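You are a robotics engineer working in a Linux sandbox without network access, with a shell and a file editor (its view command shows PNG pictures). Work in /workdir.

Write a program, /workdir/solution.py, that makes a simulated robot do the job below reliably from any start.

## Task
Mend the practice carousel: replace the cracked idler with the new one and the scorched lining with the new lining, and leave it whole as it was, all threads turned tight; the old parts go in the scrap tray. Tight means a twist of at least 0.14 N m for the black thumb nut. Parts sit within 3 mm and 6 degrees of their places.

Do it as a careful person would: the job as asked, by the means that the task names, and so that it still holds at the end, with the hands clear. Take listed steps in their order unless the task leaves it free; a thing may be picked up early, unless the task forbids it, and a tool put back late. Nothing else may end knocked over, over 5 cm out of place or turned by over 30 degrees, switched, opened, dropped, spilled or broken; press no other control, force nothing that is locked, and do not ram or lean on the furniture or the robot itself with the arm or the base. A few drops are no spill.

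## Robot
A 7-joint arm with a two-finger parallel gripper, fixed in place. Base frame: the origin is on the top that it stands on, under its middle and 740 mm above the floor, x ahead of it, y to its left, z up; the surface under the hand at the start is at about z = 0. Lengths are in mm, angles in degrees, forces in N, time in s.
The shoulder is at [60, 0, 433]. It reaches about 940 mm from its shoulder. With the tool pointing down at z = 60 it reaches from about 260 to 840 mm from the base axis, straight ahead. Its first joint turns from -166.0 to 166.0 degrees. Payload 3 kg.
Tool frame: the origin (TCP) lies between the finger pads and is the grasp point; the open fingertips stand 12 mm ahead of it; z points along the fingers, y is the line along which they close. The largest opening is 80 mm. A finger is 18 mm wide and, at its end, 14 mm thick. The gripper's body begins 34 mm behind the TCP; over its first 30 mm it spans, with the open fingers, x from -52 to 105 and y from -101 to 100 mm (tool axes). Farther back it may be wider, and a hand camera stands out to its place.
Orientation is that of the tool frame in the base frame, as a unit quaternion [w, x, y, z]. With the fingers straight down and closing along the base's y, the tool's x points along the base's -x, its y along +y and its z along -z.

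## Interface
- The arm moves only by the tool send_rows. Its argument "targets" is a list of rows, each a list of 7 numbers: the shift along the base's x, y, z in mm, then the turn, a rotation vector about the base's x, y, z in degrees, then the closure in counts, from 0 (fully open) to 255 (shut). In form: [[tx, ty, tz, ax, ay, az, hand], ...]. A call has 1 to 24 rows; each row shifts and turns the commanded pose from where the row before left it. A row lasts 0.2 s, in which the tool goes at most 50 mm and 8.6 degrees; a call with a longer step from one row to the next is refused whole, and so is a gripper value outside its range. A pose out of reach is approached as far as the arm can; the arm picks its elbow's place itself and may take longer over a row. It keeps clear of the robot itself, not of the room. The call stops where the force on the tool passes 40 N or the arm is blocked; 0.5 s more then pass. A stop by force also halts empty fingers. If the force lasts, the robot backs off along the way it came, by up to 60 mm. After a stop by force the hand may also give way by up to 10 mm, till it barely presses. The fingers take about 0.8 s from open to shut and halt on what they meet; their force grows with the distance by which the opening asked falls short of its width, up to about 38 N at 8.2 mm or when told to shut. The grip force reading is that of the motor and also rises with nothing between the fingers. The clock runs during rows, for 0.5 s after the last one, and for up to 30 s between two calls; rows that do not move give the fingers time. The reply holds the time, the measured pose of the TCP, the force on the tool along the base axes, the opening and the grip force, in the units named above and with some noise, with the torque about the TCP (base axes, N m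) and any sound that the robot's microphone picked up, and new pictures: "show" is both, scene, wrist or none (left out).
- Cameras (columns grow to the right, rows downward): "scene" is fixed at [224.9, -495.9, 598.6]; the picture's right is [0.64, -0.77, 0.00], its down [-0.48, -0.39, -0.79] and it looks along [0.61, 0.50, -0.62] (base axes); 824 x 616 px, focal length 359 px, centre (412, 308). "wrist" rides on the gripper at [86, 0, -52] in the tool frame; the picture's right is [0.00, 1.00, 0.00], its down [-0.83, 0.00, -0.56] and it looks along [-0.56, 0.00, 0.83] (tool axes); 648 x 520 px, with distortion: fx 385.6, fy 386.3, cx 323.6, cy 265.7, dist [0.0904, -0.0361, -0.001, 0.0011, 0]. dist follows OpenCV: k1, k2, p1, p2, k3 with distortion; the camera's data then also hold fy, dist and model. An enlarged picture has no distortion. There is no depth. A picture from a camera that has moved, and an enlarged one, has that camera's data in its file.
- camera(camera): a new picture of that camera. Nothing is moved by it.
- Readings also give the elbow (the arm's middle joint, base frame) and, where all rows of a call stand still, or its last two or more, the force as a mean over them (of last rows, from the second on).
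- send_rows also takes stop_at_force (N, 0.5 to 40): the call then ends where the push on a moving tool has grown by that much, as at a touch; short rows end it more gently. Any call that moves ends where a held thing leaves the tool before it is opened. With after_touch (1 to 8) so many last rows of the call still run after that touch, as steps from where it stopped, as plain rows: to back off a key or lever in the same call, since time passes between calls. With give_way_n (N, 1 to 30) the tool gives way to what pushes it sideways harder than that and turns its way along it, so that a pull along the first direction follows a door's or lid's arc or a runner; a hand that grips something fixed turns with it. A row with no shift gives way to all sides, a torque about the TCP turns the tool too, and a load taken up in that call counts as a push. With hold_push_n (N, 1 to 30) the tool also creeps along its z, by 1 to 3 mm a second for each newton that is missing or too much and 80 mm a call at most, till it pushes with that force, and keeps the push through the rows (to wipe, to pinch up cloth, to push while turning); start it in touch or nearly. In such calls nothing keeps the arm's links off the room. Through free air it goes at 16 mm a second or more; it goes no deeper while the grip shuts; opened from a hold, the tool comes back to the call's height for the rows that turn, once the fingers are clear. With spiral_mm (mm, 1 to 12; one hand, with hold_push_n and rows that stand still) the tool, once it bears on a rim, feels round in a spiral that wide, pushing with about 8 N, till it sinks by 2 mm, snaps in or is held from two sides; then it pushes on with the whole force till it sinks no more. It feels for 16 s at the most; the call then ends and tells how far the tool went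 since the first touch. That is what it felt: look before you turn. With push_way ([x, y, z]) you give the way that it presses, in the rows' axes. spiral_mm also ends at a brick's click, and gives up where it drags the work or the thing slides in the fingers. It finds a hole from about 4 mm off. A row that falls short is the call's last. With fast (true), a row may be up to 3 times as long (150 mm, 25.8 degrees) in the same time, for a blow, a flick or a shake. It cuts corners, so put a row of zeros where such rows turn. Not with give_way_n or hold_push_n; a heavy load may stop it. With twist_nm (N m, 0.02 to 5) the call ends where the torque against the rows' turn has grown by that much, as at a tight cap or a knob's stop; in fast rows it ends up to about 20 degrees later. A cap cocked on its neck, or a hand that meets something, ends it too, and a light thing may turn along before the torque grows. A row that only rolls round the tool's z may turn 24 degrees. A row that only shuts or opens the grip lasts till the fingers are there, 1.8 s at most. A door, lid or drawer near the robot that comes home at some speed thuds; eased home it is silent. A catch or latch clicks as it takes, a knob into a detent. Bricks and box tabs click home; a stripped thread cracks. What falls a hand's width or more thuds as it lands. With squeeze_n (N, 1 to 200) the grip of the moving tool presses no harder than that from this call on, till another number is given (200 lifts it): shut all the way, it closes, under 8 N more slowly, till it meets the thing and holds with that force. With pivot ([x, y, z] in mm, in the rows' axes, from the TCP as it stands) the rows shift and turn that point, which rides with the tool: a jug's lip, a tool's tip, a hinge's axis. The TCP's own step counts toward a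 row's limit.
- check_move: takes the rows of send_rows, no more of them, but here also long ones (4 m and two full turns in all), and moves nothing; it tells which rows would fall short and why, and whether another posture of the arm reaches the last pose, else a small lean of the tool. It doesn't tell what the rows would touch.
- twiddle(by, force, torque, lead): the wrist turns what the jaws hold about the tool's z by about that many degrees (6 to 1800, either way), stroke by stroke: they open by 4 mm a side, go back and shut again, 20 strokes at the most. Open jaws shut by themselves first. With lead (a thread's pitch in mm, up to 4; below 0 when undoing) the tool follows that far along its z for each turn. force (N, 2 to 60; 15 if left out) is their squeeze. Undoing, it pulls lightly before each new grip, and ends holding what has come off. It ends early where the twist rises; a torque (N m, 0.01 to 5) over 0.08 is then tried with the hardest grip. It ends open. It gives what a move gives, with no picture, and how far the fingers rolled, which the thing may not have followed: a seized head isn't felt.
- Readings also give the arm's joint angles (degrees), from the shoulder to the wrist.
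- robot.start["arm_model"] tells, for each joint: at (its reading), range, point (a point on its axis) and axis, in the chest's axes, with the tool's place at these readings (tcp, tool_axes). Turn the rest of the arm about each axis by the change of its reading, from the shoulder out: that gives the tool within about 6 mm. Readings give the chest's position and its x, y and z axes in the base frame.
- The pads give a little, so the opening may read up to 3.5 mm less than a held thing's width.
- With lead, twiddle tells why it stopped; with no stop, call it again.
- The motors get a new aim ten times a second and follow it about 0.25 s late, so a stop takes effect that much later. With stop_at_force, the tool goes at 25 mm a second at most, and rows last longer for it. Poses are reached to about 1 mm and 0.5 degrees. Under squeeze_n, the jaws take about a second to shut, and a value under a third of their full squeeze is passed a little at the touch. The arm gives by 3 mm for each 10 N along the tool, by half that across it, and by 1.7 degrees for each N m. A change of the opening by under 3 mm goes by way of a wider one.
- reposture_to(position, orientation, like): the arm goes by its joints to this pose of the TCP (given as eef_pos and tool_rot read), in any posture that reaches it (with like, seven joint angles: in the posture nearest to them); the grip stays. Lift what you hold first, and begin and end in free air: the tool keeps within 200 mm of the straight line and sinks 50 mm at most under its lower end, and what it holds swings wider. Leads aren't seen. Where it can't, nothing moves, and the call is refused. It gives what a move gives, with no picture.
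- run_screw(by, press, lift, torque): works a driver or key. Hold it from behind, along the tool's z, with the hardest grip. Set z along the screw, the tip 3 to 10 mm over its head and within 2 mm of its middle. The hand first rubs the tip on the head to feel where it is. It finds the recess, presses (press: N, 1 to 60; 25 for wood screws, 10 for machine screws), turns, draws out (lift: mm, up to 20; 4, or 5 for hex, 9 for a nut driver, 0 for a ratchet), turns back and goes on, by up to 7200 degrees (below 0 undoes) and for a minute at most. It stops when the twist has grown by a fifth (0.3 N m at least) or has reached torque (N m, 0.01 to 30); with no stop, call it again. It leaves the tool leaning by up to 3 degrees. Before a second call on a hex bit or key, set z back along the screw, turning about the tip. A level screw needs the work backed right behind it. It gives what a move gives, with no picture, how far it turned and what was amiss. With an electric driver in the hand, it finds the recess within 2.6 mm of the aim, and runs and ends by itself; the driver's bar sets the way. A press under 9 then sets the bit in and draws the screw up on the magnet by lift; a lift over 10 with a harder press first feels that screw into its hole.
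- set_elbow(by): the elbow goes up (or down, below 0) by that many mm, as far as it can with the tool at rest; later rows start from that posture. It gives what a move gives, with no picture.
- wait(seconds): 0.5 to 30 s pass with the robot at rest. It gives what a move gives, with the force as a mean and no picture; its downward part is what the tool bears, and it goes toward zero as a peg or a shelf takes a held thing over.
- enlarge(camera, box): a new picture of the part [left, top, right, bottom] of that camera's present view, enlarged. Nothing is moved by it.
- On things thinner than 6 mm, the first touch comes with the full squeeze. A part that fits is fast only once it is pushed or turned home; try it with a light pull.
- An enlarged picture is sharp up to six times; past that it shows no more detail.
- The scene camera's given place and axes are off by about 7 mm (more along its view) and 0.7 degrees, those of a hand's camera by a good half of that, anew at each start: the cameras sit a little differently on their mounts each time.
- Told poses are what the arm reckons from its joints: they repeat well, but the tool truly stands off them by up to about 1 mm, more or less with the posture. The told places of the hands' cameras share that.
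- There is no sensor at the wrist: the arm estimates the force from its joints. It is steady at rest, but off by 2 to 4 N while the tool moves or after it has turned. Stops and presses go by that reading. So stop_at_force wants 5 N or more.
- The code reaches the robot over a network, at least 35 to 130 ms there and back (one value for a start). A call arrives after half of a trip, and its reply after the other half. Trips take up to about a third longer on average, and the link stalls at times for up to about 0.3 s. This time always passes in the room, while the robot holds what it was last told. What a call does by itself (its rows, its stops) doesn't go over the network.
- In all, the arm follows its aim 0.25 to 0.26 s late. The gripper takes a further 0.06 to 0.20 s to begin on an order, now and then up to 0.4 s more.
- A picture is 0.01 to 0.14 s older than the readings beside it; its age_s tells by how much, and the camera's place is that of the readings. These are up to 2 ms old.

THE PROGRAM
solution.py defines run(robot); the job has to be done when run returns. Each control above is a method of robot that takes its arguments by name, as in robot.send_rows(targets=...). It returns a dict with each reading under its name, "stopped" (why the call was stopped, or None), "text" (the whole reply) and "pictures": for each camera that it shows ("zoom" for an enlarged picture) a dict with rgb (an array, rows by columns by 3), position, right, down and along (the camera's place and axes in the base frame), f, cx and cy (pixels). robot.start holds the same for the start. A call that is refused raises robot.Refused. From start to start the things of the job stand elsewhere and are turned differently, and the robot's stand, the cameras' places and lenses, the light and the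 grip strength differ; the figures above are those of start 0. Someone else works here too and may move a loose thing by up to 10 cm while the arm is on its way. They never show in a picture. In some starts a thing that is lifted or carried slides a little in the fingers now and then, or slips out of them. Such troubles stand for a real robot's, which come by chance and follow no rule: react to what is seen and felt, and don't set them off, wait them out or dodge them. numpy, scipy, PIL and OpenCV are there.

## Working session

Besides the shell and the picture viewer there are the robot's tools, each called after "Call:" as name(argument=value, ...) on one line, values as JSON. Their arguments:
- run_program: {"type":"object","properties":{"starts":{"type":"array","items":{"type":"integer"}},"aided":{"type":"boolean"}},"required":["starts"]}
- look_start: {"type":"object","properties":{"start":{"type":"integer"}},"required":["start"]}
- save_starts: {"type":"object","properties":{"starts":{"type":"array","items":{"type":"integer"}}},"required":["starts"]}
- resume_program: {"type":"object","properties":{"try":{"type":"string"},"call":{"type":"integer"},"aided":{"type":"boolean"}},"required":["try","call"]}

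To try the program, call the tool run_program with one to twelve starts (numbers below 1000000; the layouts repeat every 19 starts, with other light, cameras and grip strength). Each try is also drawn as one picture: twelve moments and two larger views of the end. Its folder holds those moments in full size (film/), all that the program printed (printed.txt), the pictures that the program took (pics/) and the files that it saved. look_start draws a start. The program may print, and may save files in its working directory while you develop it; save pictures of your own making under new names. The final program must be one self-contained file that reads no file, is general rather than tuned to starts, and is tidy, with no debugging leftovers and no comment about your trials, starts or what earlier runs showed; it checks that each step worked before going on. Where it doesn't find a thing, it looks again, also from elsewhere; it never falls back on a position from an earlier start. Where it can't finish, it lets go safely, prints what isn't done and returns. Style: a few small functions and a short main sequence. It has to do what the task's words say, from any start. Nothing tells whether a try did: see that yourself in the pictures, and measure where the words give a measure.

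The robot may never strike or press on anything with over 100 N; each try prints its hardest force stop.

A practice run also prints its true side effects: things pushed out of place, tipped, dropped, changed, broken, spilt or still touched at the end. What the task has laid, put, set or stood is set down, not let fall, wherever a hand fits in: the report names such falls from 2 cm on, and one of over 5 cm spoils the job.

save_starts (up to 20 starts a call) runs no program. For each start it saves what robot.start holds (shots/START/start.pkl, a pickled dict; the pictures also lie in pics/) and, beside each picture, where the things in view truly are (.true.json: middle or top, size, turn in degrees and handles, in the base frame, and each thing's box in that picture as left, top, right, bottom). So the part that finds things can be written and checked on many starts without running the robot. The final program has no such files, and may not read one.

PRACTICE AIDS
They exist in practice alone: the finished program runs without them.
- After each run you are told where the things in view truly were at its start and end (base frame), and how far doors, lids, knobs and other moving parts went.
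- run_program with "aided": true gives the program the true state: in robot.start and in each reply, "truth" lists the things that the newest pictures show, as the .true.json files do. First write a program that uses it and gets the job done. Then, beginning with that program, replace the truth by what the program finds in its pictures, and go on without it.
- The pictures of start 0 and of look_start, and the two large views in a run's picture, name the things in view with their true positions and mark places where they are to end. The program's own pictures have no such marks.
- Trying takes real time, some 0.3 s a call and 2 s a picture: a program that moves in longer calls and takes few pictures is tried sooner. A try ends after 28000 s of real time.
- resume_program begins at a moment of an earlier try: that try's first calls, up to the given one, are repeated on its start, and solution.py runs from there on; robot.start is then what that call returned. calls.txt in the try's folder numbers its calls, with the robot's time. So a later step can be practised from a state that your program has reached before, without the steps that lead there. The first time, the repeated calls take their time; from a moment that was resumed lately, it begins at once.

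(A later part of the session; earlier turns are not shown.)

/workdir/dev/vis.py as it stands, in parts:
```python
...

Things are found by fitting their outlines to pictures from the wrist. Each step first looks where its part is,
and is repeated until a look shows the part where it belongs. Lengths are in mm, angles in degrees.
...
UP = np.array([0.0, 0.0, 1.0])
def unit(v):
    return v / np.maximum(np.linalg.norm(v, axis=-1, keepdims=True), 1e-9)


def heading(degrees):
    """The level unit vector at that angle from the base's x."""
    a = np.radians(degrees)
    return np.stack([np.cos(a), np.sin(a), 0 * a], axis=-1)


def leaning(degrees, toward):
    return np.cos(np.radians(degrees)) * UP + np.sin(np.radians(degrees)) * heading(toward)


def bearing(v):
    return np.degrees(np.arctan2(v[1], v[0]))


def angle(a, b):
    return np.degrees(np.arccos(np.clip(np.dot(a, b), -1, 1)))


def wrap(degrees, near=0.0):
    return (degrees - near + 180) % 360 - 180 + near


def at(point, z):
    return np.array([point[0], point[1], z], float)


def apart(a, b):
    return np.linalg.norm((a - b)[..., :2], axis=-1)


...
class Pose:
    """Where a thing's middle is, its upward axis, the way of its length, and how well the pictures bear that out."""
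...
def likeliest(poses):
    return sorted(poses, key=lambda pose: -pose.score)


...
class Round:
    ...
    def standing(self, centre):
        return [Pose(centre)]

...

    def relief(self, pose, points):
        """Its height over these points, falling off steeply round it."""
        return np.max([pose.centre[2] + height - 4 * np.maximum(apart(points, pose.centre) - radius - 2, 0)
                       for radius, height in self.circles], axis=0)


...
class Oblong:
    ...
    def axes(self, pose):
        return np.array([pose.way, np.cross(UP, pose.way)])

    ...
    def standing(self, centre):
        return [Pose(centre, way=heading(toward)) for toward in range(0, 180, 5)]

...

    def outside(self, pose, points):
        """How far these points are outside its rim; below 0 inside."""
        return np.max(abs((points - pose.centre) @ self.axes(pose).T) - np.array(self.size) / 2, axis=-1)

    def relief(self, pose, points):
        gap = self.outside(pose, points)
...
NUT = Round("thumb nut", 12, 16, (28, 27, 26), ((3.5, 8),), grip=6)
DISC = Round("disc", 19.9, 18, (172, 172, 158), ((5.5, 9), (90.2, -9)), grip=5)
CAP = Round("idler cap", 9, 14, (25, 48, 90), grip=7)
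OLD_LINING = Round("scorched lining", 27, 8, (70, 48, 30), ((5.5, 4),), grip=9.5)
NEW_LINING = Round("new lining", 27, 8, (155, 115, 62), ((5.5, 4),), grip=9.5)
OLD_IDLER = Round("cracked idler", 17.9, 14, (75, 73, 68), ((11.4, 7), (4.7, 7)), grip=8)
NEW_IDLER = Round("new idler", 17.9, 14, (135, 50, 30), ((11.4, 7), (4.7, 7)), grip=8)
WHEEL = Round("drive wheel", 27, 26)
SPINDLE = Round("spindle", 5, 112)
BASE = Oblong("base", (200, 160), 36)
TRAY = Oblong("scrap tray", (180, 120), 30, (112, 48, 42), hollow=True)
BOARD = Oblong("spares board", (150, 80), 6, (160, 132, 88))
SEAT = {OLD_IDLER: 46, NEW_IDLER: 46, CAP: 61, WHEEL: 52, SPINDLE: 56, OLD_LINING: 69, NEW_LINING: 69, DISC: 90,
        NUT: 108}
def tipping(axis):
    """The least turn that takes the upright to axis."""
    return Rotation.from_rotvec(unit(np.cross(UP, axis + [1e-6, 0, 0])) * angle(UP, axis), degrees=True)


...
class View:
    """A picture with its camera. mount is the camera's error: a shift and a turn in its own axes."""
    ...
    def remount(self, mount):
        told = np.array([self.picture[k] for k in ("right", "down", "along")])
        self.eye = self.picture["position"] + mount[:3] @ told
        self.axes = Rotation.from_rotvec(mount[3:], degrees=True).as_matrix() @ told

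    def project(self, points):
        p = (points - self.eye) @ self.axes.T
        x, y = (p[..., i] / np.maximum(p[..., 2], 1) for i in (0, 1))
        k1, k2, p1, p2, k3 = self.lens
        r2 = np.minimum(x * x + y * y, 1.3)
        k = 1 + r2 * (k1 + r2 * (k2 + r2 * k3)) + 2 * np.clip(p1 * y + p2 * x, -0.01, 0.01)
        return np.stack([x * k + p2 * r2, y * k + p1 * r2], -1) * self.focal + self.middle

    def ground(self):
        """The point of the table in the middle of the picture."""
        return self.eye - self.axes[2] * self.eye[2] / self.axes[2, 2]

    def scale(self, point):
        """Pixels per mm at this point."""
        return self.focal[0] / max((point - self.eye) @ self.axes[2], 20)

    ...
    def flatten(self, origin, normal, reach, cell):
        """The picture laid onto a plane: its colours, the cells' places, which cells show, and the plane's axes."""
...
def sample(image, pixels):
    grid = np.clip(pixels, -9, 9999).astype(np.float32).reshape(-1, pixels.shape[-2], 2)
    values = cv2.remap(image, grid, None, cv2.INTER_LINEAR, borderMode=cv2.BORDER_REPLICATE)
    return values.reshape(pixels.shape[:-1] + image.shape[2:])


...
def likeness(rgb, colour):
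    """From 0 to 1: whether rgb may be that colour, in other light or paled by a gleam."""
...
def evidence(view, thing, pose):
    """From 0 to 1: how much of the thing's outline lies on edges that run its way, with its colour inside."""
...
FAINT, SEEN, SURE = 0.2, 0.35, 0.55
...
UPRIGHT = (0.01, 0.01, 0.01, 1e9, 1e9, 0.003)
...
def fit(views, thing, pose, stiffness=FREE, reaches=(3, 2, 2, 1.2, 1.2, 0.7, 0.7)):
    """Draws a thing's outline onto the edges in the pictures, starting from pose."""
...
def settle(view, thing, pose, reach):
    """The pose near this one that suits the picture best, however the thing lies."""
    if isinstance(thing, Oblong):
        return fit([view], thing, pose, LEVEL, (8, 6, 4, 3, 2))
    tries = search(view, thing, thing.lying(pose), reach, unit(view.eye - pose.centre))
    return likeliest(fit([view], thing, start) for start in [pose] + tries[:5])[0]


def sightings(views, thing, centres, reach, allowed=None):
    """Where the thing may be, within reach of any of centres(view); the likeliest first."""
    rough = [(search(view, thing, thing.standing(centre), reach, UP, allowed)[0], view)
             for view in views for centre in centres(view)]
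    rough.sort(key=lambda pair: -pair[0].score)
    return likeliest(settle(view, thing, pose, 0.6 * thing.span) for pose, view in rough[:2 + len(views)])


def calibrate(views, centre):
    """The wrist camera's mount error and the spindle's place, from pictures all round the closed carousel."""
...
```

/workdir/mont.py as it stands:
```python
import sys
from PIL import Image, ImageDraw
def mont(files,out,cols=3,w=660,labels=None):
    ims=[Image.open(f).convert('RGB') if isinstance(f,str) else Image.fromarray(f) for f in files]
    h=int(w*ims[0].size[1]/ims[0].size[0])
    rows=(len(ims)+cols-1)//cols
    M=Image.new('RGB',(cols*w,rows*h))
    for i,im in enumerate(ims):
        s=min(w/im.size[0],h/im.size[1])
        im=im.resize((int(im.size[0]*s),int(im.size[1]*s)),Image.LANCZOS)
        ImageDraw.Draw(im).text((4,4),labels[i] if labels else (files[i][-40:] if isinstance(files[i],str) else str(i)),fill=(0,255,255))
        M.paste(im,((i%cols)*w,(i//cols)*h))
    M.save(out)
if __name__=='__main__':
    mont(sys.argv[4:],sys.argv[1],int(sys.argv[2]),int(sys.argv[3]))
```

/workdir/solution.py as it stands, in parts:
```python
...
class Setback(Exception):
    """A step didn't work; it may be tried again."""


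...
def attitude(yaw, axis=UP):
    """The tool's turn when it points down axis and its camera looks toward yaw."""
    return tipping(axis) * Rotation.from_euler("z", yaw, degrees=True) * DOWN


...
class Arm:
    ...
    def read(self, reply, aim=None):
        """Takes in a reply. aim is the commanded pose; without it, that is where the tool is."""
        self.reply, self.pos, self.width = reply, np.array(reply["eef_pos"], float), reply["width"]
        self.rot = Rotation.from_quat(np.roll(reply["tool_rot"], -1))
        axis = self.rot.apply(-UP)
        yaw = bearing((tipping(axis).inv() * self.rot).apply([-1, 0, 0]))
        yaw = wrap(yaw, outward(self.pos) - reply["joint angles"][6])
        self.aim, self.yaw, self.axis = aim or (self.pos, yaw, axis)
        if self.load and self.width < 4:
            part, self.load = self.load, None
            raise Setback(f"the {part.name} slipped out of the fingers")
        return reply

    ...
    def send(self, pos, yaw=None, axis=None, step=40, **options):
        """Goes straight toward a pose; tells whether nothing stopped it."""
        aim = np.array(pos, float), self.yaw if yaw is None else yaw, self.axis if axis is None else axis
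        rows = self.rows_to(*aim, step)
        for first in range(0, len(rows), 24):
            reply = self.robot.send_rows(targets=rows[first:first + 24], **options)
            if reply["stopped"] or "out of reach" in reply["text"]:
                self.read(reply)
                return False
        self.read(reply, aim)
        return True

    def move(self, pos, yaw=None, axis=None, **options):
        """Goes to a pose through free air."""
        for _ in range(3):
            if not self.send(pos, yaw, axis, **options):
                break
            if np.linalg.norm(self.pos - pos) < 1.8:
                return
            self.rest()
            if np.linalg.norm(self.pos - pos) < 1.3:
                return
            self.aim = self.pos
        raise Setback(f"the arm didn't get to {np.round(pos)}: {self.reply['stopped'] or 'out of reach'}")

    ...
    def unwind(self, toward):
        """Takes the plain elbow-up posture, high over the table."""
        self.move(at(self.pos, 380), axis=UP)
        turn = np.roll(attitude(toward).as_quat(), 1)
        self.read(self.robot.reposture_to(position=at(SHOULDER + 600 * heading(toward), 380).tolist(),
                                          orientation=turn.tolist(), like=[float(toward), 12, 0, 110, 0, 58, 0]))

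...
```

```bash
cd /workdir/dev && cat > arm.py <<'E'


# ---------------------------------------------------------------- the arm

SHOULDER = np.array([60.0, 0.0, 433.0])
SHUT = 255
CARRY_HEIGHT = 148


class Setback(Exception):
    """A step didn't work; it may be tried again."""


class Unfinished(Exception):
    """The job can't go on."""


def attitude(yaw, axis=UP):
    """The tool's turn when it points down axis and its camera looks toward yaw."""
    return tipping(axis) * Rotation.from_euler("yz", [180, yaw], degrees=True)


def outward(point):
    return bearing(point - SHOULDER)


def wrist_yaw(yaw, point):
    """The nearest yaw that the wrist can take over point."""
    return np.clip(wrap(yaw, outward(point) + 45), outward(point) - 100, outward(point) + 190)


def reaching(point):
    """The most upright axis with which the tool gets to point."""
    for lean in range(0, 45, 3):
        axis = leaning(-lean, outward(point))
        if np.linalg.norm(point + 210 * axis - 88 * leaning(90 - lean, outward(point)) - SHOULDER) < 700:
            break
    return axis


def hand_points(opening):
    """Points on the underside of the fingers, the palm and the camera, in the tool's frame."""
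    fingers = [(x, side * (opening / 2 + y), z) for side in (-1, 1) for x in (-9, 0, 9)
               for y, z in ((0, 12), (7, 12), (14, 12), (20, -14), (27, -24))]
    palm = [(x, y, -34) for x in (-23, -8, 8, 23) for y in range(-102, 103, 12)]
    return np.array(fingers + palm + [(x, y, -45) for x in (-52, -38, 70, 85, 100) for y in (-18, 0, 18)])


class Arm:
    """The robot, moved by absolute poses. aim, yaw and axis are the commanded pose, load the part that it holds."""

    def __init__(self, robot):
        self.robot, self.closure, self.load, self.mount = robot, 0, None, np.zeros(6)
        self.read(robot.start)

    def read(self, reply, aim=None):
        self.reply, self.pos, self.width = reply, np.array(reply["eef_pos"], float), reply["width"]
        self.turn = Rotation.from_quat(np.roll(reply["tool_rot"], -1))
        axis = self.turn.apply(-UP)
        yaw = bearing((tipping(axis).inv() * self.turn).apply([-1, 0, 0]))
        yaw = wrap(yaw, outward(self.pos) - reply["joint angles"][6])
        self.aim, self.yaw, self.axis = aim or (self.pos, yaw, axis)
        if self.load and (self.width < 4 or "left the tool" in (reply["stopped"] or "")):
            part, self.load = self.load, None
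            raise Setback(f"the {part.name} slipped out of the fingers")
        return reply

    def rows_to(self, pos, yaw, axis, step):
        count = int(max(np.linalg.norm(pos - self.aim) / step, (abs(yaw - self.yaw) + angle(axis, self.axis)) / 8)) + 1
        turns = [attitude(self.yaw + s * (yaw - self.yaw), unit(self.axis + s * (axis - self.axis)))
                 for s in np.linspace(0, 1, count + 1)]
        return [[*((pos - self.aim) / count).tolist(), *(b * a.inv()).as_rotvec(degrees=True).tolist(), self.closure]
                for a, b in zip(turns, turns[1:])]

    def send(self, pos, yaw=None, axis=None, step=30, **options):
        """Goes straight toward a pose, by step a row; tells whether nothing stopped it."""
        aim = pos, self.yaw if yaw is None else yaw, self.axis if axis is None else axis
        rows = self.rows_to(*aim, step)
        for first in range(0, len(rows), 24):
            reply = self.robot.send_rows(targets=rows[first:first + 24], **options)
            if reply["stopped"] or "out of reach" in reply["text"]:
                self.read(reply)
                return False
        self.read(reply, aim)
        return True

    def rest(self):
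        """Lets the tool come to a standstill."""
        for _ in range(3):
            before = self.pos
            self.send(self.aim)
            if np.linalg.norm(self.pos - before) < 0.3:
                break

    def move(self, pos, yaw=None, axis=None, step=30, within=3.0):
        """Goes to a pose through free air."""
        if not self.send(pos, yaw, axis, step):
            raise Setback(f"the arm didn't get to {np.round(pos)}: {self.reply['stopped'] or 'out of reach'}")
        for _ in range(4):
            if np.linalg.norm(self.pos - pos) > within:
                self.rest()
            if np.linalg.norm(self.pos - pos) > within:
                self.aim = pos + 0.8 * (self.pos - pos)
                self.send(pos)

    def lower(self, pos, force=6):
        """Goes slowly toward pos, till it gets there or touches something."""
        self.send(pos, step=2.5, stop_at_force=force)

    def travel(self, pos, yaw, axis=UP):
        """Goes up, across above everything on the table, and down to a pose."""
        if self.pos[2] < CARRY_HEIGHT - 3:
            self.move(at(self.aim, CARRY_HEIGHT), step=15)
        self.move(at(pos, max(pos[2], CARRY_HEIGHT)), yaw, axis)
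        if pos[2] < CARRY_HEIGHT:
            self.move(pos, step=15)

    def open(self, width):
        self.load, self.closure = None, int(SHUT * (1 - min(width, 80) / 80))
        self.rest()

    def grip(self, part):
        self.closure = SHUT
        self.send(self.aim, squeeze_n=200)
        self.rest()
        if not -4.5 < self.width - 2 * part.radius < 3:
            self.open(max(self.width, 2 * part.radius) + 10)
            raise Setback(f"the fingers didn't close round the {part.name}")
        self.load = part

    def unwind(self, toward):
        """Takes the plain elbow-up posture, high over the table."""
        self.send(at(self.aim, 380))
        self.read(self.robot.reposture_to(position=at(SHOULDER + 560 * heading(toward), 380).tolist(),
                                          orientation=np.roll(attitude(toward).as_quat(), 1).tolist(),
                                          like=[float(toward), 8, 0, 115, 0, 57, 0]))

    def look(self):
        """A picture from the wrist, without the rows in which the fingers show."""
        self.rest()
        picture = self.robot.camera(camera="wrist")["pictures"]["wrist"]
        return View(picture, self.mount, rows=int(0.7 * len(picture["rgb"])))

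    def zoom(self, view, point, reach):
        """The present view, enlarged round point."""
        size = np.array(view.picture["rgb"].shape[1::-1])
        half = size * np.clip(1.2 * reach * view.scale(point) / size[1], 1 / 10, 1 / 2)
        middle = np.clip(view.project(point), half, size - half)
        box = np.concatenate([middle - half, middle + half]).astype(int).tolist()
        return View(self.robot.enlarge(camera="wrist", box=box)["pictures"]["zoom"], self.mount)
E
cat > job.py <<'E'


# ---------------------------------------------------------------- the bench

CELL = 4
STATIONS = (20, -25, 65, -70)
FLOORS = (0, 18, 36, 65, 81)


class Bench:
    """What is known of the table: where each thing was last seen, and where the table is bare."""

    def __init__(self, arm):
        self.arm, self.poses, self.pins, self.close_view = arm, {}, {}, None
        self.spindle = self.places = self.room = self.margin = None

    def look_round(self, point, heights):
        """Four pictures from over point, a quarter turn apart."""
        views = []
        for turn, z in zip((-90, 0, 90, 180), heights * 2):
            self.arm.move(at(point, z), outward(point) + turn, UP)
            views.append(self.arm.look())
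        return views

    def survey(self, toward):
        self.arm.unwind(toward)
        return self.look_round(self.arm.pos, (380, 380))

    def candidates(self, views, thing, floors=(0,)):
        """Where a thing may be, going by pictures from high up."""
        found = sightings(views, thing, lambda view: [at(view.ground(), z + thing.height / 2) for z in floors], 400,
                          self.on_table)
        return [pose for i, pose in enumerate(found)
                if pose.score > FAINT and all(apart(pose.centre, other.centre) > 40 for other in found[:i])]

    def explore(self):
        """Finds the carousel, sets the camera true on it, and notes what lies round it."""
        views = []
        for count, toward in enumerate(STATIONS):
            views += self.survey(toward)
            discs = self.candidates(views, DISC, (81,)) if count else []
            if discs and discs[0].score > SEEN:
                break
        else:
            raise Unfinished("the carousel is nowhere to be seen")
        centre = discs[0].centre
        self.arm.unwind(outward(centre))
        self.arm.move(at(centre, 300), outward(centre) - 90)
        near = self.look_round(centre, (210, 160))
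        self.arm.mount, self.spindle = calibrate(near, centre)
        for view in views:
            view.remount(self.arm.mount)
        self.pins = dict.fromkeys((NUT, DISC, OLD_LINING, NEW_LINING), self.spindle)
        self.poses = {part: Pose(at(self.spindle, SEAT[part])) for part in (SPINDLE, WHEEL, OLD_LINING, DISC, NUT)}
        self.note(TRAY, self.candidates(views, TRAY))
        self.chart(views + near)
        self.note(NEW_IDLER, self.candidates(views, NEW_IDLER, (0, 18)))
        self.note(NEW_LINING, self.candidates(views, NEW_LINING, (0, 18)))
        if NEW_LINING in self.poses:
            self.note(BOARD, sightings(views, BOARD, lambda _: [at(self.poses[NEW_LINING].centre, 3)], 60))

    def note(self, thing, poses):
        if poses and poses[0].score > SURE:
            self.poses[thing] = poses[0]

    def chart(self, views):
        """Maps how far each cell is from anything but bare table (room) and from where the table ends (margin)."""
        maps = [view.flatten(self.spindle, UP, 700, CELL) for view in views]
        self.places = maps[0][1]
        away = apart(self.places, self.spindle)
        wood = np.median(np.concatenate([rgb[seen & (abs(away - 200) < 60)] for rgb, _, seen, _ in maps]), axis=0)
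        bare = np.any([seen & (likeness(rgb, wood) > 0.5) for rgb, _, seen, _ in maps], axis=0)
        self.poses[BASE] = min(BASE.standing(self.spindle), key=lambda p: bare[BASE.outside(p, self.places) < 0].sum())
        other = (~bare & (self.clearance(self.places) > 20)).astype(np.float32)
        other = cv2.morphologyEx(other, cv2.MORPH_OPEN, np.ones((15, 15), np.uint8))
        beyond = np.any([self.lookup(other, self.spindle + share * (self.places - self.spindle)) > 0.5
                         for share in np.linspace(0.2, 1, 20)], axis=0)

        def depth(mask):
            return CELL * cv2.distanceTransform(mask.astype(np.uint8), cv2.DIST_L2, 5)

        self.room, self.margin = depth(cv2.medianBlur(bare.astype(np.uint8), 3)), depth(~beyond) - depth(beyond)

    def lookup(self, chart, points):
        return sample(chart, (points - self.places[0, 0])[..., :2] / CELL)

    def on_table(self, points):
        return self.margin is None or self.lookup(self.margin, points) > -10

    def clearance(self, points, but=()):
        return np.min([thing.outside(pose, points) for thing, pose in self.poses.items() if thing not in but], axis=0)

    def heights(self, points, but):
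        """How high things stand at these points. What bounds the table, like the card, is taken to rise steeply."""
        known = [thing.relief(pose, points) for thing, pose in self.poses.items() if thing is not but]
        return np.max(known + [np.maximum(20 - 2 * self.lookup(self.margin, points), 0)], axis=0)

    def hover(self, point, height):
        """Brings the camera over point, on a side from which the carousel doesn't hide it."""
        yaw = outward(point)
        if 15 < apart(point, self.spindle) < 170:
            inward = bearing(self.spindle - point)
            yaw = wrist_yaw(inward + np.clip(wrap(yaw - inward), -85, 85), point)
        short = max(apart(point, SHOULDER) - 740, 0) + min(apart(point, SHOULDER) - 260, 0)
        self.arm.travel(at(point - short * heading(outward(point)), height), yaw)

    def inspect(self, thing, guess):
        """Looks closely at and round where the thing is thought to be; gives its pose, or None."""
        for _ in range(2):
            self.hover(guess.centre, 200 if thing.span > 50 else CARRY_HEIGHT)
            view = self.arm.look()
            pose = settle(view, thing, guess, 12)
            if pose.score < SURE:
                centres = [at(guess.centre, z + thing.height / 2) for z in ((0,) if thing is TRAY else FLOORS)]
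                pose = likeliest([pose] + sightings([view], thing, lambda _: centres, 140, self.on_table))[0]
            if pose.score < FAINT:
                return None
            if apart(pose.centre, guess.centre) < 25:
                break
            guess = pose
        if thing.span < 50:
            view = self.arm.zoom(view, pose.centre, thing.span + 12)
            pose = settle(view, thing, pose, 4)
        self.close_view = view
        return pose if pose.score > SEEN else None

    def guesses(self, thing):
        """Where to look for a thing: where it was last, then wherever pictures from high up suggest."""
        yield self.poses.pop(thing, None) or Pose(at(self.spindle, SEAT.get(thing, thing.height / 2)))
        for toward in STATIONS:
            yield from self.candidates(self.survey(toward), thing, (0,) if thing is TRAY else FLOORS)[:3]

    def find(self, thing):
        for guess in self.guesses(thing):
            pose = self.inspect(thing, guess)
            if pose:
                self.poses[thing] = pose
                return pose
        raise Unfinished(f"the {thing.name} is nowhere to be seen")

    def held(self, part):
        """The pose of the part in the fingers."""
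        arm = self.arm
        guess = Pose(arm.pos + arm.turn.apply(arm.hold.centre), arm.turn.apply(arm.hold.axis))
        pose = settle(arm.zoom(arm.look(), guess.centre, part.span + 10), part, guess, 10)
        return pose if pose.score > FAINT else guess

    def free_spot(self, part, wanted):
        """A bare place near the carousel and in easy reach, with up to wanted mm free round the part."""
        free = np.min([self.room, self.margin - (10 if part is DISC else 60), self.clearance(self.places, [part])], 0)
        awkward = np.maximum(abs(apart(self.places, SHOULDER) - 460) - 180, 0)
        merit = np.minimum(free - part.span, wanted) - 0.1 * apart(self.places, self.spindle) - awkward
        return self.places[np.unravel_index(merit.argmax(), merit.shape)]

    def roomiest(self, part, poses):
        """Of these poses of a part, the one that the hand gets at best, with the tool's yaw and axis for it."""
        hand, choices = hand_points(2 * part.radius + 12), []
        for pose in poses:
            axis = reaching(pose.centre)
            for swing in range(-100, 191, 5):
                turn = attitude(outward(pose.centre) + swing, axis)
                points = pose.centre + part.grip * axis + turn.apply(hand)
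                clash = np.clip(self.heights(points, part) - points[:, 2], 0, 15)
                facing, skew, _ = turn.inv().apply(pose.axis)
                trouble = 3 * clash.max() + 0.3 * clash.sum() + 200 * max(abs(skew) - 0.04, 0) + 0.02 * abs(swing)
                choices.append((trouble + angle(axis, UP) + 10 * (facing < -0.6), pose, swing, axis))
        _, pose, swing, axis = min(choices, key=lambda choice: choice[0])
        return pose, outward(pose.centre) + swing, axis

    def pin_yaw(self, part):
        """The tool's yaw at a part's pin. At the idler's, the spindle then stands between the palm and the camera."""
        pin = self.pins[part]
        return wrist_yaw(bearing(self.pins[CAP] - self.spindle), pin) if CAP in self.pins else outward(pin)

    def is_mounted(self, part, pose):
        return (part in self.pins and apart(pose.centre, self.pins[part]) < 4 and angle(pose.axis, UP) < 15
                and -5 < pose.centre[2] - SEAT[part] < (9 if part is NUT else 3))

    def is_parked(self, part, pose):
        return pose.centre[2] < 25 and self.clearance(pose.centre, [part]) > part.span

    def is_scrapped(self, part, pose):
        return pose.centre[2] < 25 and TRAY.outside(self.find(TRAY), pose.centre) < -8


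# ---------------------------------------------------------------- the steps

def twiddle(arm, until, **options):
    """Turns the nut until the robot stops for that reason; tells whether it did."""
    for _ in range(6):
        if until in (arm.read(arm.robot.twiddle(force=40, **options))["stopped"] or ""):
            return True
    return False


def straddle(bench, part, pose):
    """Brings the open fingers round a part, after a last look at it."""
    arm = bench.arm
    yaw, axis = (bench.pin_yaw(part), UP) if bench.is_mounted(part, pose) else bench.roomiest(part, [pose])[1:]
    arm.open(2 * part.radius + 12)
    arm.travel(pose.centre + (part.grip + 60) * axis, yaw, axis)
    view = arm.zoom(arm.look(), pose.centre, part.span + 10)
    pose = fit([bench.close_view, view], part, pose)
    if angle(pose.axis, UP) < 5:
        pose = fit([bench.close_view, view], part, replace(pose, axis=UP), UPRIGHT, (1, 0.7))
    if evidence(view, part, pose) < FAINT:
        raise Setback(f"the {part.name} is no longer where it was")
    bench.poses[part] = pose
    arm.move(pose.centre + (part.height / 2 + 22) * axis, step=12, within=0.6)
    arm.lower(pose.centre + part.grip * axis)
    if arm.reply["stopped"]:
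        arm.move(arm.pos + axis)
    if (arm.pos - pose.centre) @ axis > part.height / 2 + 9:
        raise Setback(f"something keeps the fingers from the {part.name}")
    return pose


def pick(bench, part, pose):
    arm = bench.arm
    pose = straddle(bench, part, pose)
    if part is CAP and CAP not in bench.pins:
        bench.pins.update(dict.fromkeys((CAP, OLD_IDLER, NEW_IDLER), pose.centre))
        bench.poses[OLD_IDLER] = Pose(at(pose.centre, SEAT[OLD_IDLER]))
    arm.hold = Pose(arm.turn.inv().apply(pose.centre - arm.pos), arm.turn.inv().apply(pose.axis))
    if part is NUT and bench.is_mounted(NUT, pose) and not twiddle(arm, "come off", by=-1800, lead=-1.0):
        raise Setback("the thumb nut didn't come off")
    arm.grip(part)
    arm.move(arm.aim + (50 if bench.is_mounted(part, pose) else 20) * UP, step=5)


def set_down(arm, part, pos, yaw, axis):
    """Lowers the held part onto what is under it, which should be when the TCP is at about pos, and lets go."""
    arm.travel(pos + 30 * UP, yaw, axis)
    arm.lower(pos - 8 * UP)
    if arm.pos[2] > pos[2] + 18:
        raise Setback(f"something is in the way of the {part.name}")
    arm.open(2 * part.radius + 10)


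def park(bench, part):
    """Stands the held part on bare table, leaning the hand to right it if it is held askew."""
    arm = bench.arm
    pitch = np.degrees(np.arctan2(arm.hold.axis[0], -arm.hold.axis[2]))
    lean = np.clip(wrap(pitch, 45), -35, 55 if abs(pitch) < 135 else 62)
    spot = at(bench.free_spot(part, 55 + 2 * abs(lean)), 17 if part is DISC else part.height / 2)
    bench.poses[part] = Pose(spot)
    axis = leaning(abs(lean), outward(spot)) if abs(lean) > 3 else UP
    set_down(arm, part, spot + part.grip * axis, outward(spot) + 180 * (lean < -3), axis)


def scrap(bench, part):
    """Lays the held part in the tray, beside what is there."""
    tray = bench.find(TRAY)
    grid = np.stack(np.meshgrid(np.arange(-54, 55, 9), np.arange(-30, 31, 10)), -1).reshape(-1, 2)
    spots = at(tray.centre, 4 + part.height / 2) + grid @ TRAY.axes(tray)
    free = np.minimum(-TRAY.outside(tray, spots) - 5, bench.clearance(spots, [part, TRAY]))
    pose, yaw, axis = bench.roomiest(part, [Pose(spot) for spot in spots[free >= min(part.radius + 5, free.max())]])
    bench.poses[part] = pose
    set_down(bench.arm, part, pose.centre + part.grip * axis, yaw, axis)


def feel_in(arm):
    """Feels round for the hole with the held part, and pushes it on."""
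    arm.read(arm.robot.send_rows(targets=[[0] * 6 + [SHUT]] * 10, hold_push_n=8, spiral_mm=4))


def mount(bench, part):
    """Slips the held part down its pin to its seat; the nut only as far as its thread."""
    arm, seat = bench.arm, at(bench.pins[part], SEAT[part] + 6 * (part is NUT))
    if angle(arm.hold.axis, -UP) > 8:
        return park(bench, part)
    arm.travel(at(seat, CARRY_HEIGHT), bench.pin_yaw(part))
    pose = bench.held(part)
    target = seat - arm.turn.apply(arm.hold.centre)
    tip = 112 if apart(seat, bench.spindle) < 10 else 66
    arm.move(target + (tip + 12 + part.height / 2 - seat[2]) * UP, step=12, within=0.4)
    arm.lower(target - 3 * UP)
    for _ in range(2):
        if arm.pos[2] > target[2] + 2.5:
            feel_in(arm)
    if arm.pos[2] > target[2] + 2.5:
        raise Setback(f"the {part.name} didn't go down its pin")
    if part is CAP:
        arm.send(arm.aim - 10 * UP, step=1, stop_at_force=22)
    bench.poses[part] = Pose(seat)
    arm.open(2 * part.radius + 10)


def bring(bench, part, put, is_there):
    """Moves a part with put until a look shows that it is there."""
    for _ in range(10):
        try:
            if bench.arm.load:
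                park(bench, part)
            pose = bench.find(part)
            if is_there(part, pose):
                return
            pick(bench, part, pose)
            put(bench, part)
        except Setback as setback:
            print(f"Trying again: {setback}.")
    raise Unfinished(f"the {part.name} didn't get to its place")


def tighten(bench):
    """Runs the nut down its thread, then tries it with the hardest grip."""
    arm = bench.arm
    for _ in range(3):
        straddle(bench, NUT, bench.find(NUT))
        if twiddle(arm, "torque asked", by=1800, lead=1.0, torque=0.22):
            arm.move(arm.pos, outward(arm.pos) + 45)
            arm.grip(NUT)
            held_fast = not arm.send(arm.aim, arm.yaw - 20, twist_nm=0.2)
            arm.open(2 * NUT.radius + 12)
            if held_fast and bench.find(NUT).centre[2] < SEAT[NUT] + 3:
                return
    raise Unfinished("the thumb nut isn't tight")


def run(robot):
    bench = Bench(Arm(robot))
    aside, away, home = (park, bench.is_parked), (scrap, bench.is_scrapped), (mount, bench.is_mounted)
    try:
        bench.explore()
        for part, goal in ((NUT, aside), (DISC, aside), (OLD_LINING, away), (CAP, aside), (OLD_IDLER, away),
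                           (NEW_IDLER, home), (CAP, home), (NEW_LINING, home), (DISC, home), (NUT, home)):
            bring(bench, part, *goal)
        tighten(bench)
        print("The carousel is mended.")
    except (Unfinished, Setback) as trouble:
        print(f"Not done: {trouble}.")
E
python3 - <<'E'
s=open('vis.py').read()
s=s.replace('''    def relief(self, pose, points):
        """Its height over''','''    def outside(self, pose, points):
        return apart(points, pose.centre) - self.span

    def relief(self, pose, points):
        """Its height over''')
open('vis.py','w').write(s)
E
cat > harness.py <<'E'


# ======================= practice harness (not part of the final program)
import pickle, time, traceback, functools
np.set_printoptions(suppress=True, precision=1, linewidth=200, floatmode='fixed')
_T = {}; _LOG = open('log.txt', 'w'); _S = dict(t=0, n=0, pic=0, bench=None)
_NAMES = {'thumb nut': 'black thumb nut', 'disc': 'carousel disc'}
def _log(*a):
    _LOG.write(f"{_S['t']:6.1f} #{_S['n']} " + ' '.join(str(x) for x in a) + '\n'); _LOG.flush()
_print = print
def print(*a):
    _log('PRINT', *a); _print(f"[{_S['t']:.0f}s #{_S['n']}]", *a)
def _ps(thing, p):
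    if p is None: return 'None'
    t = _T.get(_NAMES.get(thing.name, thing.name))
    return f"{p.centre} tilt {angle(p.axis, UP):.1f} sc {p.score:.2f}" + (f" | err {p.centre - t['centre']} ttilt {t['tilt']}" if t else '')
class _Spy:
    def __init__(s, r): s._r = r; s.start = r.start; s.Refused = r.Refused
    def __getattr__(s, name):
        def call(**k):
            r = getattr(s._r, name)(**k); _S['n'] += 1; _S['t'] = r.get('t', _S['t'])
            for t in r.get('truth', []):
                if 'centre' in t: _T[t['name']] = t
            text = r.get('text', '')
            heard = [l for l in text.split('\n') if 'heard' in l or 'out of reach' in l or 'rolled' in l]
            if r.get('stopped') or heard or 'spiral_mm' in k:
                _log('   ', name, np.array(r.get('eef_pos', 0)), 'w', r.get('width'), 'F', r.get('force'), (r.get('stopped') or '')[:230], [h[:150] for h in heard])
            return r
        return call
def _wrap(owner, name, after):
    f = owner[name] if isinstance(owner, dict) else getattr(owner, name)
    def g(*a, **k):
        t = time.process_time(); r = f(*a, **k); after(r, time.process_time() - t, *a); return r
    owner.__setitem__(name, g) if isinstance(owner, dict) else setattr(owner, name, g)
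def _shot(tag, view, thing, pose):
    _S['pic'] += 1; name = f"d{_S['pic']:03d}_{_S['n']}_{tag}_{thing.name.replace(' ', '_')}"
    pic = {k: v for k, v in view.picture.items() if k != 'rgb'}
    pickle.dump(dict(png=cv2.imencode('.jpg', view.picture['rgb'], [1, 97])[1], pic=pic, rows=int(view.size[1]), mount=_S['bench'].arm.mount, thing=thing.name, pose=vars(pose),
                     truth=dict(_T), pos=_S['bench'].arm.pos, turn=_S['bench'].arm.turn.as_matrix()), open(name + '.pkl', 'wb'))
_zoom = Arm.zoom
def _z(self, *a):
    _S['view'] = _zoom(self, *a); return _S['view']
Arm.zoom = _z
_wrap(Arm, 'look', lambda r, t, *a: _S.update(view=r))
_wrap(Bench, '__init__', lambda r, t, b, *a: _S.update(bench=b))
_wrap(Bench, 'inspect', lambda r, t, b, th, g: (_log('inspect', th.name, g.centre, '->', _ps(th, r), f'{t:.1f}s'), _shot('inspect', _S['view'], th, r or g)))
_wrap(Bench, 'candidates', lambda r, t, b, v, th, *a: _log('cands', th.name, [_ps(th, p) for p in r[:3]], f'{t:.1f}s'))
def _held(r, t, b, th):
    a = b.arm; _log('held', th.name, 'kept', a.hold.centre, 'seen', a.turn.inv().apply(r.centre - a.pos), _ps(th, r)); _shot('held', _S['view'], th, r)
_wrap(Bench, 'held', _held)
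def _explored(r, t, b):
    _log('explored', f'{t:.0f}s', b.arm.mount, {k.name: (v.centre, round(bearing(v.way))) for k, v in b.poses.items()})
    im = np.stack([np.clip(b.margin, 0, 127) * 2, np.clip(b.room, 0, 127) * 2, np.clip(b.heights(b.places, None), 0, 80) * 3], -1)
    cv2.imwrite('chart.png', im[::-1].astype(np.uint8))
_wrap(Bench, 'explore', _explored)
_wrap(Bench, 'roomiest', lambda r, t, b, th, *a: _log('roomiest', th.name, r[0].centre, round(r[1]), round(angle(r[2], UP)), f'{t:.1f}s'))
_wrap(Arm, 'grip', lambda r, t, a, th: _log('grip', th.name, a.pos, a.width, a.reply['finger_force'], np.round(a.reply['joint angles'])))
_wrap(globals(), 'straddle', lambda r, t, b, th, *a: (_log('straddle', th.name, _ps(th, r), 'tcp', b.arm.pos), _shot('straddle', _S['view'], th, r)))
for _n in ('park', 'scrap', 'mount'):
    _wrap(globals(), _n, functools.partial(lambda n, r, t, b, th: _log(n.upper(), th.name, b.arm.pos, 'hold', b.arm.hold.centre), _n))
_run = run
def run(robot):
    try:
        (_main if '_main' in globals() else _run)(_Spy(robot))
    except Exception:
        print(traceback.format_exc()[-900:])
E
cat > build.sh <<'E'
#!/bin/sh
# build.sh [extra files]: solution.py with the harness; build.sh final: without
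cd /workdir/dev
if [ "$1" = final ]; then cat vis.py arm.py job.py > ../solution.py; else cat vis.py arm.py job.py harness.py "$@" > ../solution.py; fi
cat vis.py arm.py job.py > sol.py
python3 -c "import ast;ast.parse(open('/workdir/solution.py').read())"
E
chmod +x build.sh && ./build.sh && wc -l sol.py
```

```text
883 sol.py
```

Call:
run_program(starts=[1,6,10], aided=true)

```text
start 1: the program ran to its end; ended at 362 s after 102 calls; force stops 0; side effects: spinner nut is still touched; spinner disc is still touched; picture: runs/015_start1/film.png
truly, at the start (base frame, mm): new idler middle [537.0, 106.0, 7.0], turned -77.0 degrees; new lining middle [684.0, 54.0, 22.0], turned 7.0 degrees; carousel disc middle [400.0, 130.0, 86.0], turned 0.0 degrees; black thumb nut middle [400.0, 130.0, 108.0], turned 0.0 degrees; scrap tray top [670.0, 210.0, 4.0], turned 0.0 degrees; leaflet middle [400.0, 403.0, 133.0], turned -5.0 degrees; scrap tray middle [670.0, 210.0, 15.0], turned 0.0 degrees
truly, at the end (base frame, mm): new idler middle [537.0, 106.0, 7.0], turned -77.0 degrees; new lining middle [684.0, 54.0, 22.0], turned 7.0 degrees; carousel disc middle [400.0, 130.0, 87.0], turned -1.0 degrees; black thumb nut middle [377.0, -25.0, 39.0], turned 160.0 degrees; scrap tray top [670.0, 210.0, 4.0], turned 0.0 degrees; spares board middle [721.0, 58.0, 13.0], turned 7.0 degrees; scrap tray middle [670.0, 210.0, 15.0], turned 0.0 degrees; leaflet middle [400.0, 403.0, 133.0], turned -5.0 degrees
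[308s #66] Trying again: something is in the way of the thumb nut.
[315s #70] Trying again: something is in the way of the thumb nut.
[320s #74] Trying again: something is in the way of the thumb nut.
[326s #78] Trying again: something is in the way of the thumb nut.
[333s #82] Trying again: something is in the way of the thumb nut.
[338s #86] Trying again: something is in the way of the thumb nut.
[344s #90] Trying again: something is in the way of the thumb nut.
[350s #94] Trying again: something is in the way of the thumb nut.
[356s #98] Trying again: something is in the way of the thumb nut.
[362s #102] Trying again: something is in the way of the thumb nut.
[362s #102] Not done: the thumb nut didn't get to its place.

start 6: the program ran to its end; ended at 69 s after 45 calls; force stops 0; side effects: none; picture: runs/015_start6/film.png
truly, at the start (base frame, mm): new idler middle [766.0, 203.0, 14.0], turned -3.0 degrees; new lining middle [660.0, 180.0, 22.0], turned -12.0 degrees; carousel disc middle [400.0, 230.0, 86.0], turned 0.0 degrees; black thumb nut middle [400.0, 230.0, 108.0], turned 0.0 degrees; scrap tray top [670.0, 310.0, 4.0], turned 0.0 degrees
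truly, at the end (base frame, mm): new idler middle [766.0, 203.0, 14.0], turned -3.0 degrees; new lining middle [660.0, 180.0, 22.0], turned -12.0 degrees; carousel disc middle [400.0, 230.0, 86.0], turned 0.0 degrees; black thumb nut middle [400.0, 230.0, 108.0], turned 0.0 degrees; scrap tray top [670.0, 310.0, 4.0], turned 0.0 degrees; leaflet middle [309.0, 463.0, 133.0], turned 6.0 degrees; scrap tray middle [670.0, 310.0, 15.0], turned 0.0 degrees; spares board middle [697.0, 172.0, 13.0], turned -12.0 degrees
[69s #45] Not done: the carousel doesn't show from close by.

start 10: the program ran to its end; ended at 362 s after 109 calls; force stops 0; side effects: spinner nut is still touched; spinner disc is still touched; picture: runs/015_start10/film.png
truly, at the start (base frame, mm): new idler middle [697.0, 73.0, 7.0], turned 172.0 degrees; new lining middle [682.0, 182.0, 22.0], turned 2.0 degrees; carousel disc middle [400.0, 230.0, 86.0], turned 0.0 degrees; black thumb nut middle [400.0, 230.0, 108.0], turned 0.0 degrees; scrap tray top [670.0, 310.0, 4.0], turned 0.0 degrees; leaflet middle [392.0, 521.0, 133.0], turned 3.0 degrees
truly, at the end (base frame, mm): new idler middle [697.0, 73.0, 7.0], turned 172.0 degrees; new lining middle [682.0, 182.0, 22.0], turned 2.0 degrees; carousel disc middle [400.0, 230.0, 87.0], turned 0.0 degrees; black thumb nut middle [376.0, 74.0, 30.0], turned 148.0 degrees; scrap tray top [670.0, 310.0, 4.0], turned 0.0 degrees; spares board middle [720.0, 183.0, 13.0], turned 2.0 degrees; scrap tray middle [670.0, 310.0, 15.0], turned 0.0 degrees; leaflet middle [392.0, 521.0, 133.0], turned 3.0 degrees
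[308s #73] Trying again: something is in the way of the thumb nut.
[314s #77] Trying again: something is in the way of the thumb nut.
[320s #81] Trying again: something is in the way of the thumb nut.
[326s #85] Trying again: something is in the way of the thumb nut.
[332s #89] Trying again: something is in the way of the thumb nut.
[338s #93] Trying again: something is in the way of the thumb nut.
[344s #97] Trying again: something is in the way of the thumb nut.
[350s #101] Trying again: something is in the way of the thumb nut.
[356s #105] Trying again: something is in the way of the thumb nut.
[362s #109] Trying again: something is in the way of the thumb nut.
[362s #109] Not done: the thumb nut didn't get to its place.
```

```bash
cd /workdir && cut -c1-420 runs/015_start10/log.txt | head -22; echo; cat runs/015_start6/log.txt; ls runs/015_start10 runs/015_start6/pics; python3 mont.py v/a.png 4 450 runs/015_start{1,10}/chart.png $(ls runs/015_start6/pics/*wrist.png | tail -10)
```

```text
  41.2 #29 cands disc ['[410.1 229.1  92.7] tilt 0.4 sc 0.72 | err [10.1 -0.9  6.7] ttilt 0', '[414.7 177.6  64.2] tilt 47.9 sc 0.27 | err [ 14.7 -52.4 -21.8] ttilt 0'] 5.7s
  71.3 #46 cands scrap tray ['[670.8 307.2  15.0] tilt 0.0 sc 0.93 | err [ 0.8 -2.8 -0.0] ttilt 0'] 9.7s
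  71.3 #46 cands new idler ['[698.1  70.6   3.7] tilt 1.2 sc 0.98 | err [ 1.1 -2.4 -3.3] ttilt 0', '[588.1 261.0  26.8] tilt 87.8 sc 0.57 | err [-108.9  188.0   19.8] ttilt 0'] 5.6s
  71.3 #46 cands new lining ['[687.5 177.5   9.0] tilt 10.5 sc 0.90 | err [  5.5  -4.5 -13.0] ttilt 0', '[ 542.8 -195.7    2.9] tilt 89.4 sc 0.66 | err [-139.2 -377.7  -19.1] ttilt 0', '[236.5 212.2  11.5] tilt 45.5 sc 0.62 | err [-445.5   30.2  -10.5] ttilt 0'] 5.5s
  71.3 #46 explored 30s [-3.1  2.7  7.4  0.4  0.0  0.2] {'spindle': (array([401.1, 229.2,  56.0]), 0), 'drive wheel': (array([401.1, 229.2,  52.0]), 0), 'scorched lining': (array([401.1, 229.2,  69.0]), 0), 'disc': (array([401.1, 229.2,  90.0]), 0), 'thumb nut': (array([401.1, 229.2, 108.0]), 0), 'scrap tray': (array([670.8, 307.2,  15.0]), 0), 'base': (array([401.1, 229.2,   0.0]), 0), 'new idler': (array([698.1,  7
 102.3 #51 inspect thumb nut [401.1 229.2 108.0] -> [398.3 227.1 111.1] tilt 1.0 sc 0.58 | err [-1.7 -2.9  3.1] ttilt 0 0.8s
 114.3 #63 straddle thumb nut [400.1 228.3 109.4] tilt 0.0 sc 0.51 | err [ 0.1 -1.7  1.4] ttilt 0 tcp [400.2 228.8 115.5]
 188.2 #64     twiddle [400.5 229.4 118.2] w 36.7 F [0.4, 0.7, -0.1]  ['fingers rolled: -961.0']
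 261.5 #65     twiddle [400.4 229.3 120.0] w 35.8 F [-1.0, 0.9, 0.4]  ['fingers rolled: -900.0']
 292.3 #66     twiddle [400.0 228.7 125.6] w 22.6 F [1.4, 2.1, -0.3] it has come off its thread and is still held ['fingers rolled: -360.0']
 293.9 #68 grip thumb nut [400.0 228.7 125.6] 22.6 42.4 [ -23.0   32.0   45.0  146.0  -67.0   24.0 -193.0]
 307.7 #73     send_rows [377.3  73.9  42.8] w 22.5 F [-0.2, -1.1, 2.6] stopped in row 3: the force on the tool changed by as much as was asked; the commanded pose now lies on the row's line, as far along as the tool got []
 307.7 #73 PRINT Trying again: something is in the way of the thumb nut.
 314.1 #77     send_rows [376.8  72.9  43.3] w 22.5 F [1.7, 0.6, 1.7] stopped in row 3: the force on the tool changed by as much as was asked; the commanded pose now lies on the row's line, as far along as the tool got []
 314.1 #77 PRINT Trying again: something is in the way of the thumb nut.
 320.2 #81     send_rows [377.0  73.6  43.5] w 22.5 F [0.4, 1.0, 0.9] stopped in row 3: the force on the tool changed by as much as was asked; the commanded pose now lies on the row's line, as far along as the tool got []
 320.2 #81 PRINT Trying again: something is in the way of the thumb nut.
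 326.2 #85     send_rows [377.6  72.9  44.2] w 22.5 F [0.5, -1.5, 2.8] stopped in row 2: the force on the tool changed by as much as was asked; the commanded pose now lies on the row's line, as far along as the tool got []
 326.2 #85 PRINT Trying again: something is in the way of the thumb nut.
 332.0 #89     send_rows [376.9  73.3  43.9] w 22.5 F [0.4, 1.8, 1.4] stopped in row 2: the force on the tool changed by as much as was asked; the commanded pose now lies on the row's line, as far along as the tool got []
 332.0 #89 PRINT Trying again: something is in the way of the thumb nut.
 337.9 #93     send_rows [377.4  73.5  44.4] w 22.5 F [-0.4, -0.1, 2.1] stopped in row 2: the force on the tool changed by as much as was asked; the commanded pose now lies on the row's line, as far along as the tool got []

  39.4 #28 cands disc ['[397.7 232.2  95.1] tilt 0.2 sc 0.76 | err [-2.3  2.2  9.1] ttilt 0', '[493.1 270.7  79.4] tilt 89.8 sc 0.36 | err [93.1 40.7 -6.6] ttilt 0', '[429.1 186.9  62.9] tilt 48.6 sc 0.28 | err [ 29.1 -43.1 -23.1] ttilt 0'] 5.5s
  69.1 #45 PRINT Not done: the carousel doesn't show from close by.
runs/015_start10:
calls.txt
chart.png
d001_51_inspect_thumb_nut.pkl
d002_63_straddle_thumb_nut.pkl
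film
film.png
log.txt
pics
printed.txt
solution.py

runs/015_start6/pics:
000_scene.json
000_scene.png
000_wrist.json
000_wrist.png
006_wrist.json
006_wrist.png
009_wrist.json
009_wrist.png
013_wrist.json
013_wrist.png
016_wrist.json
016_wrist.png
023_wrist.json
023_wrist.png
026_wrist.json
026_wrist.png
030_wrist.json
030_wrist.png
033_wrist.json
033_wrist.png
042_wrist.json
042_wrist.png
047_wrist.json
047_wrist.png
051_wrist.json
051_wrist.png
054_wrist.json
054_wrist.png
```

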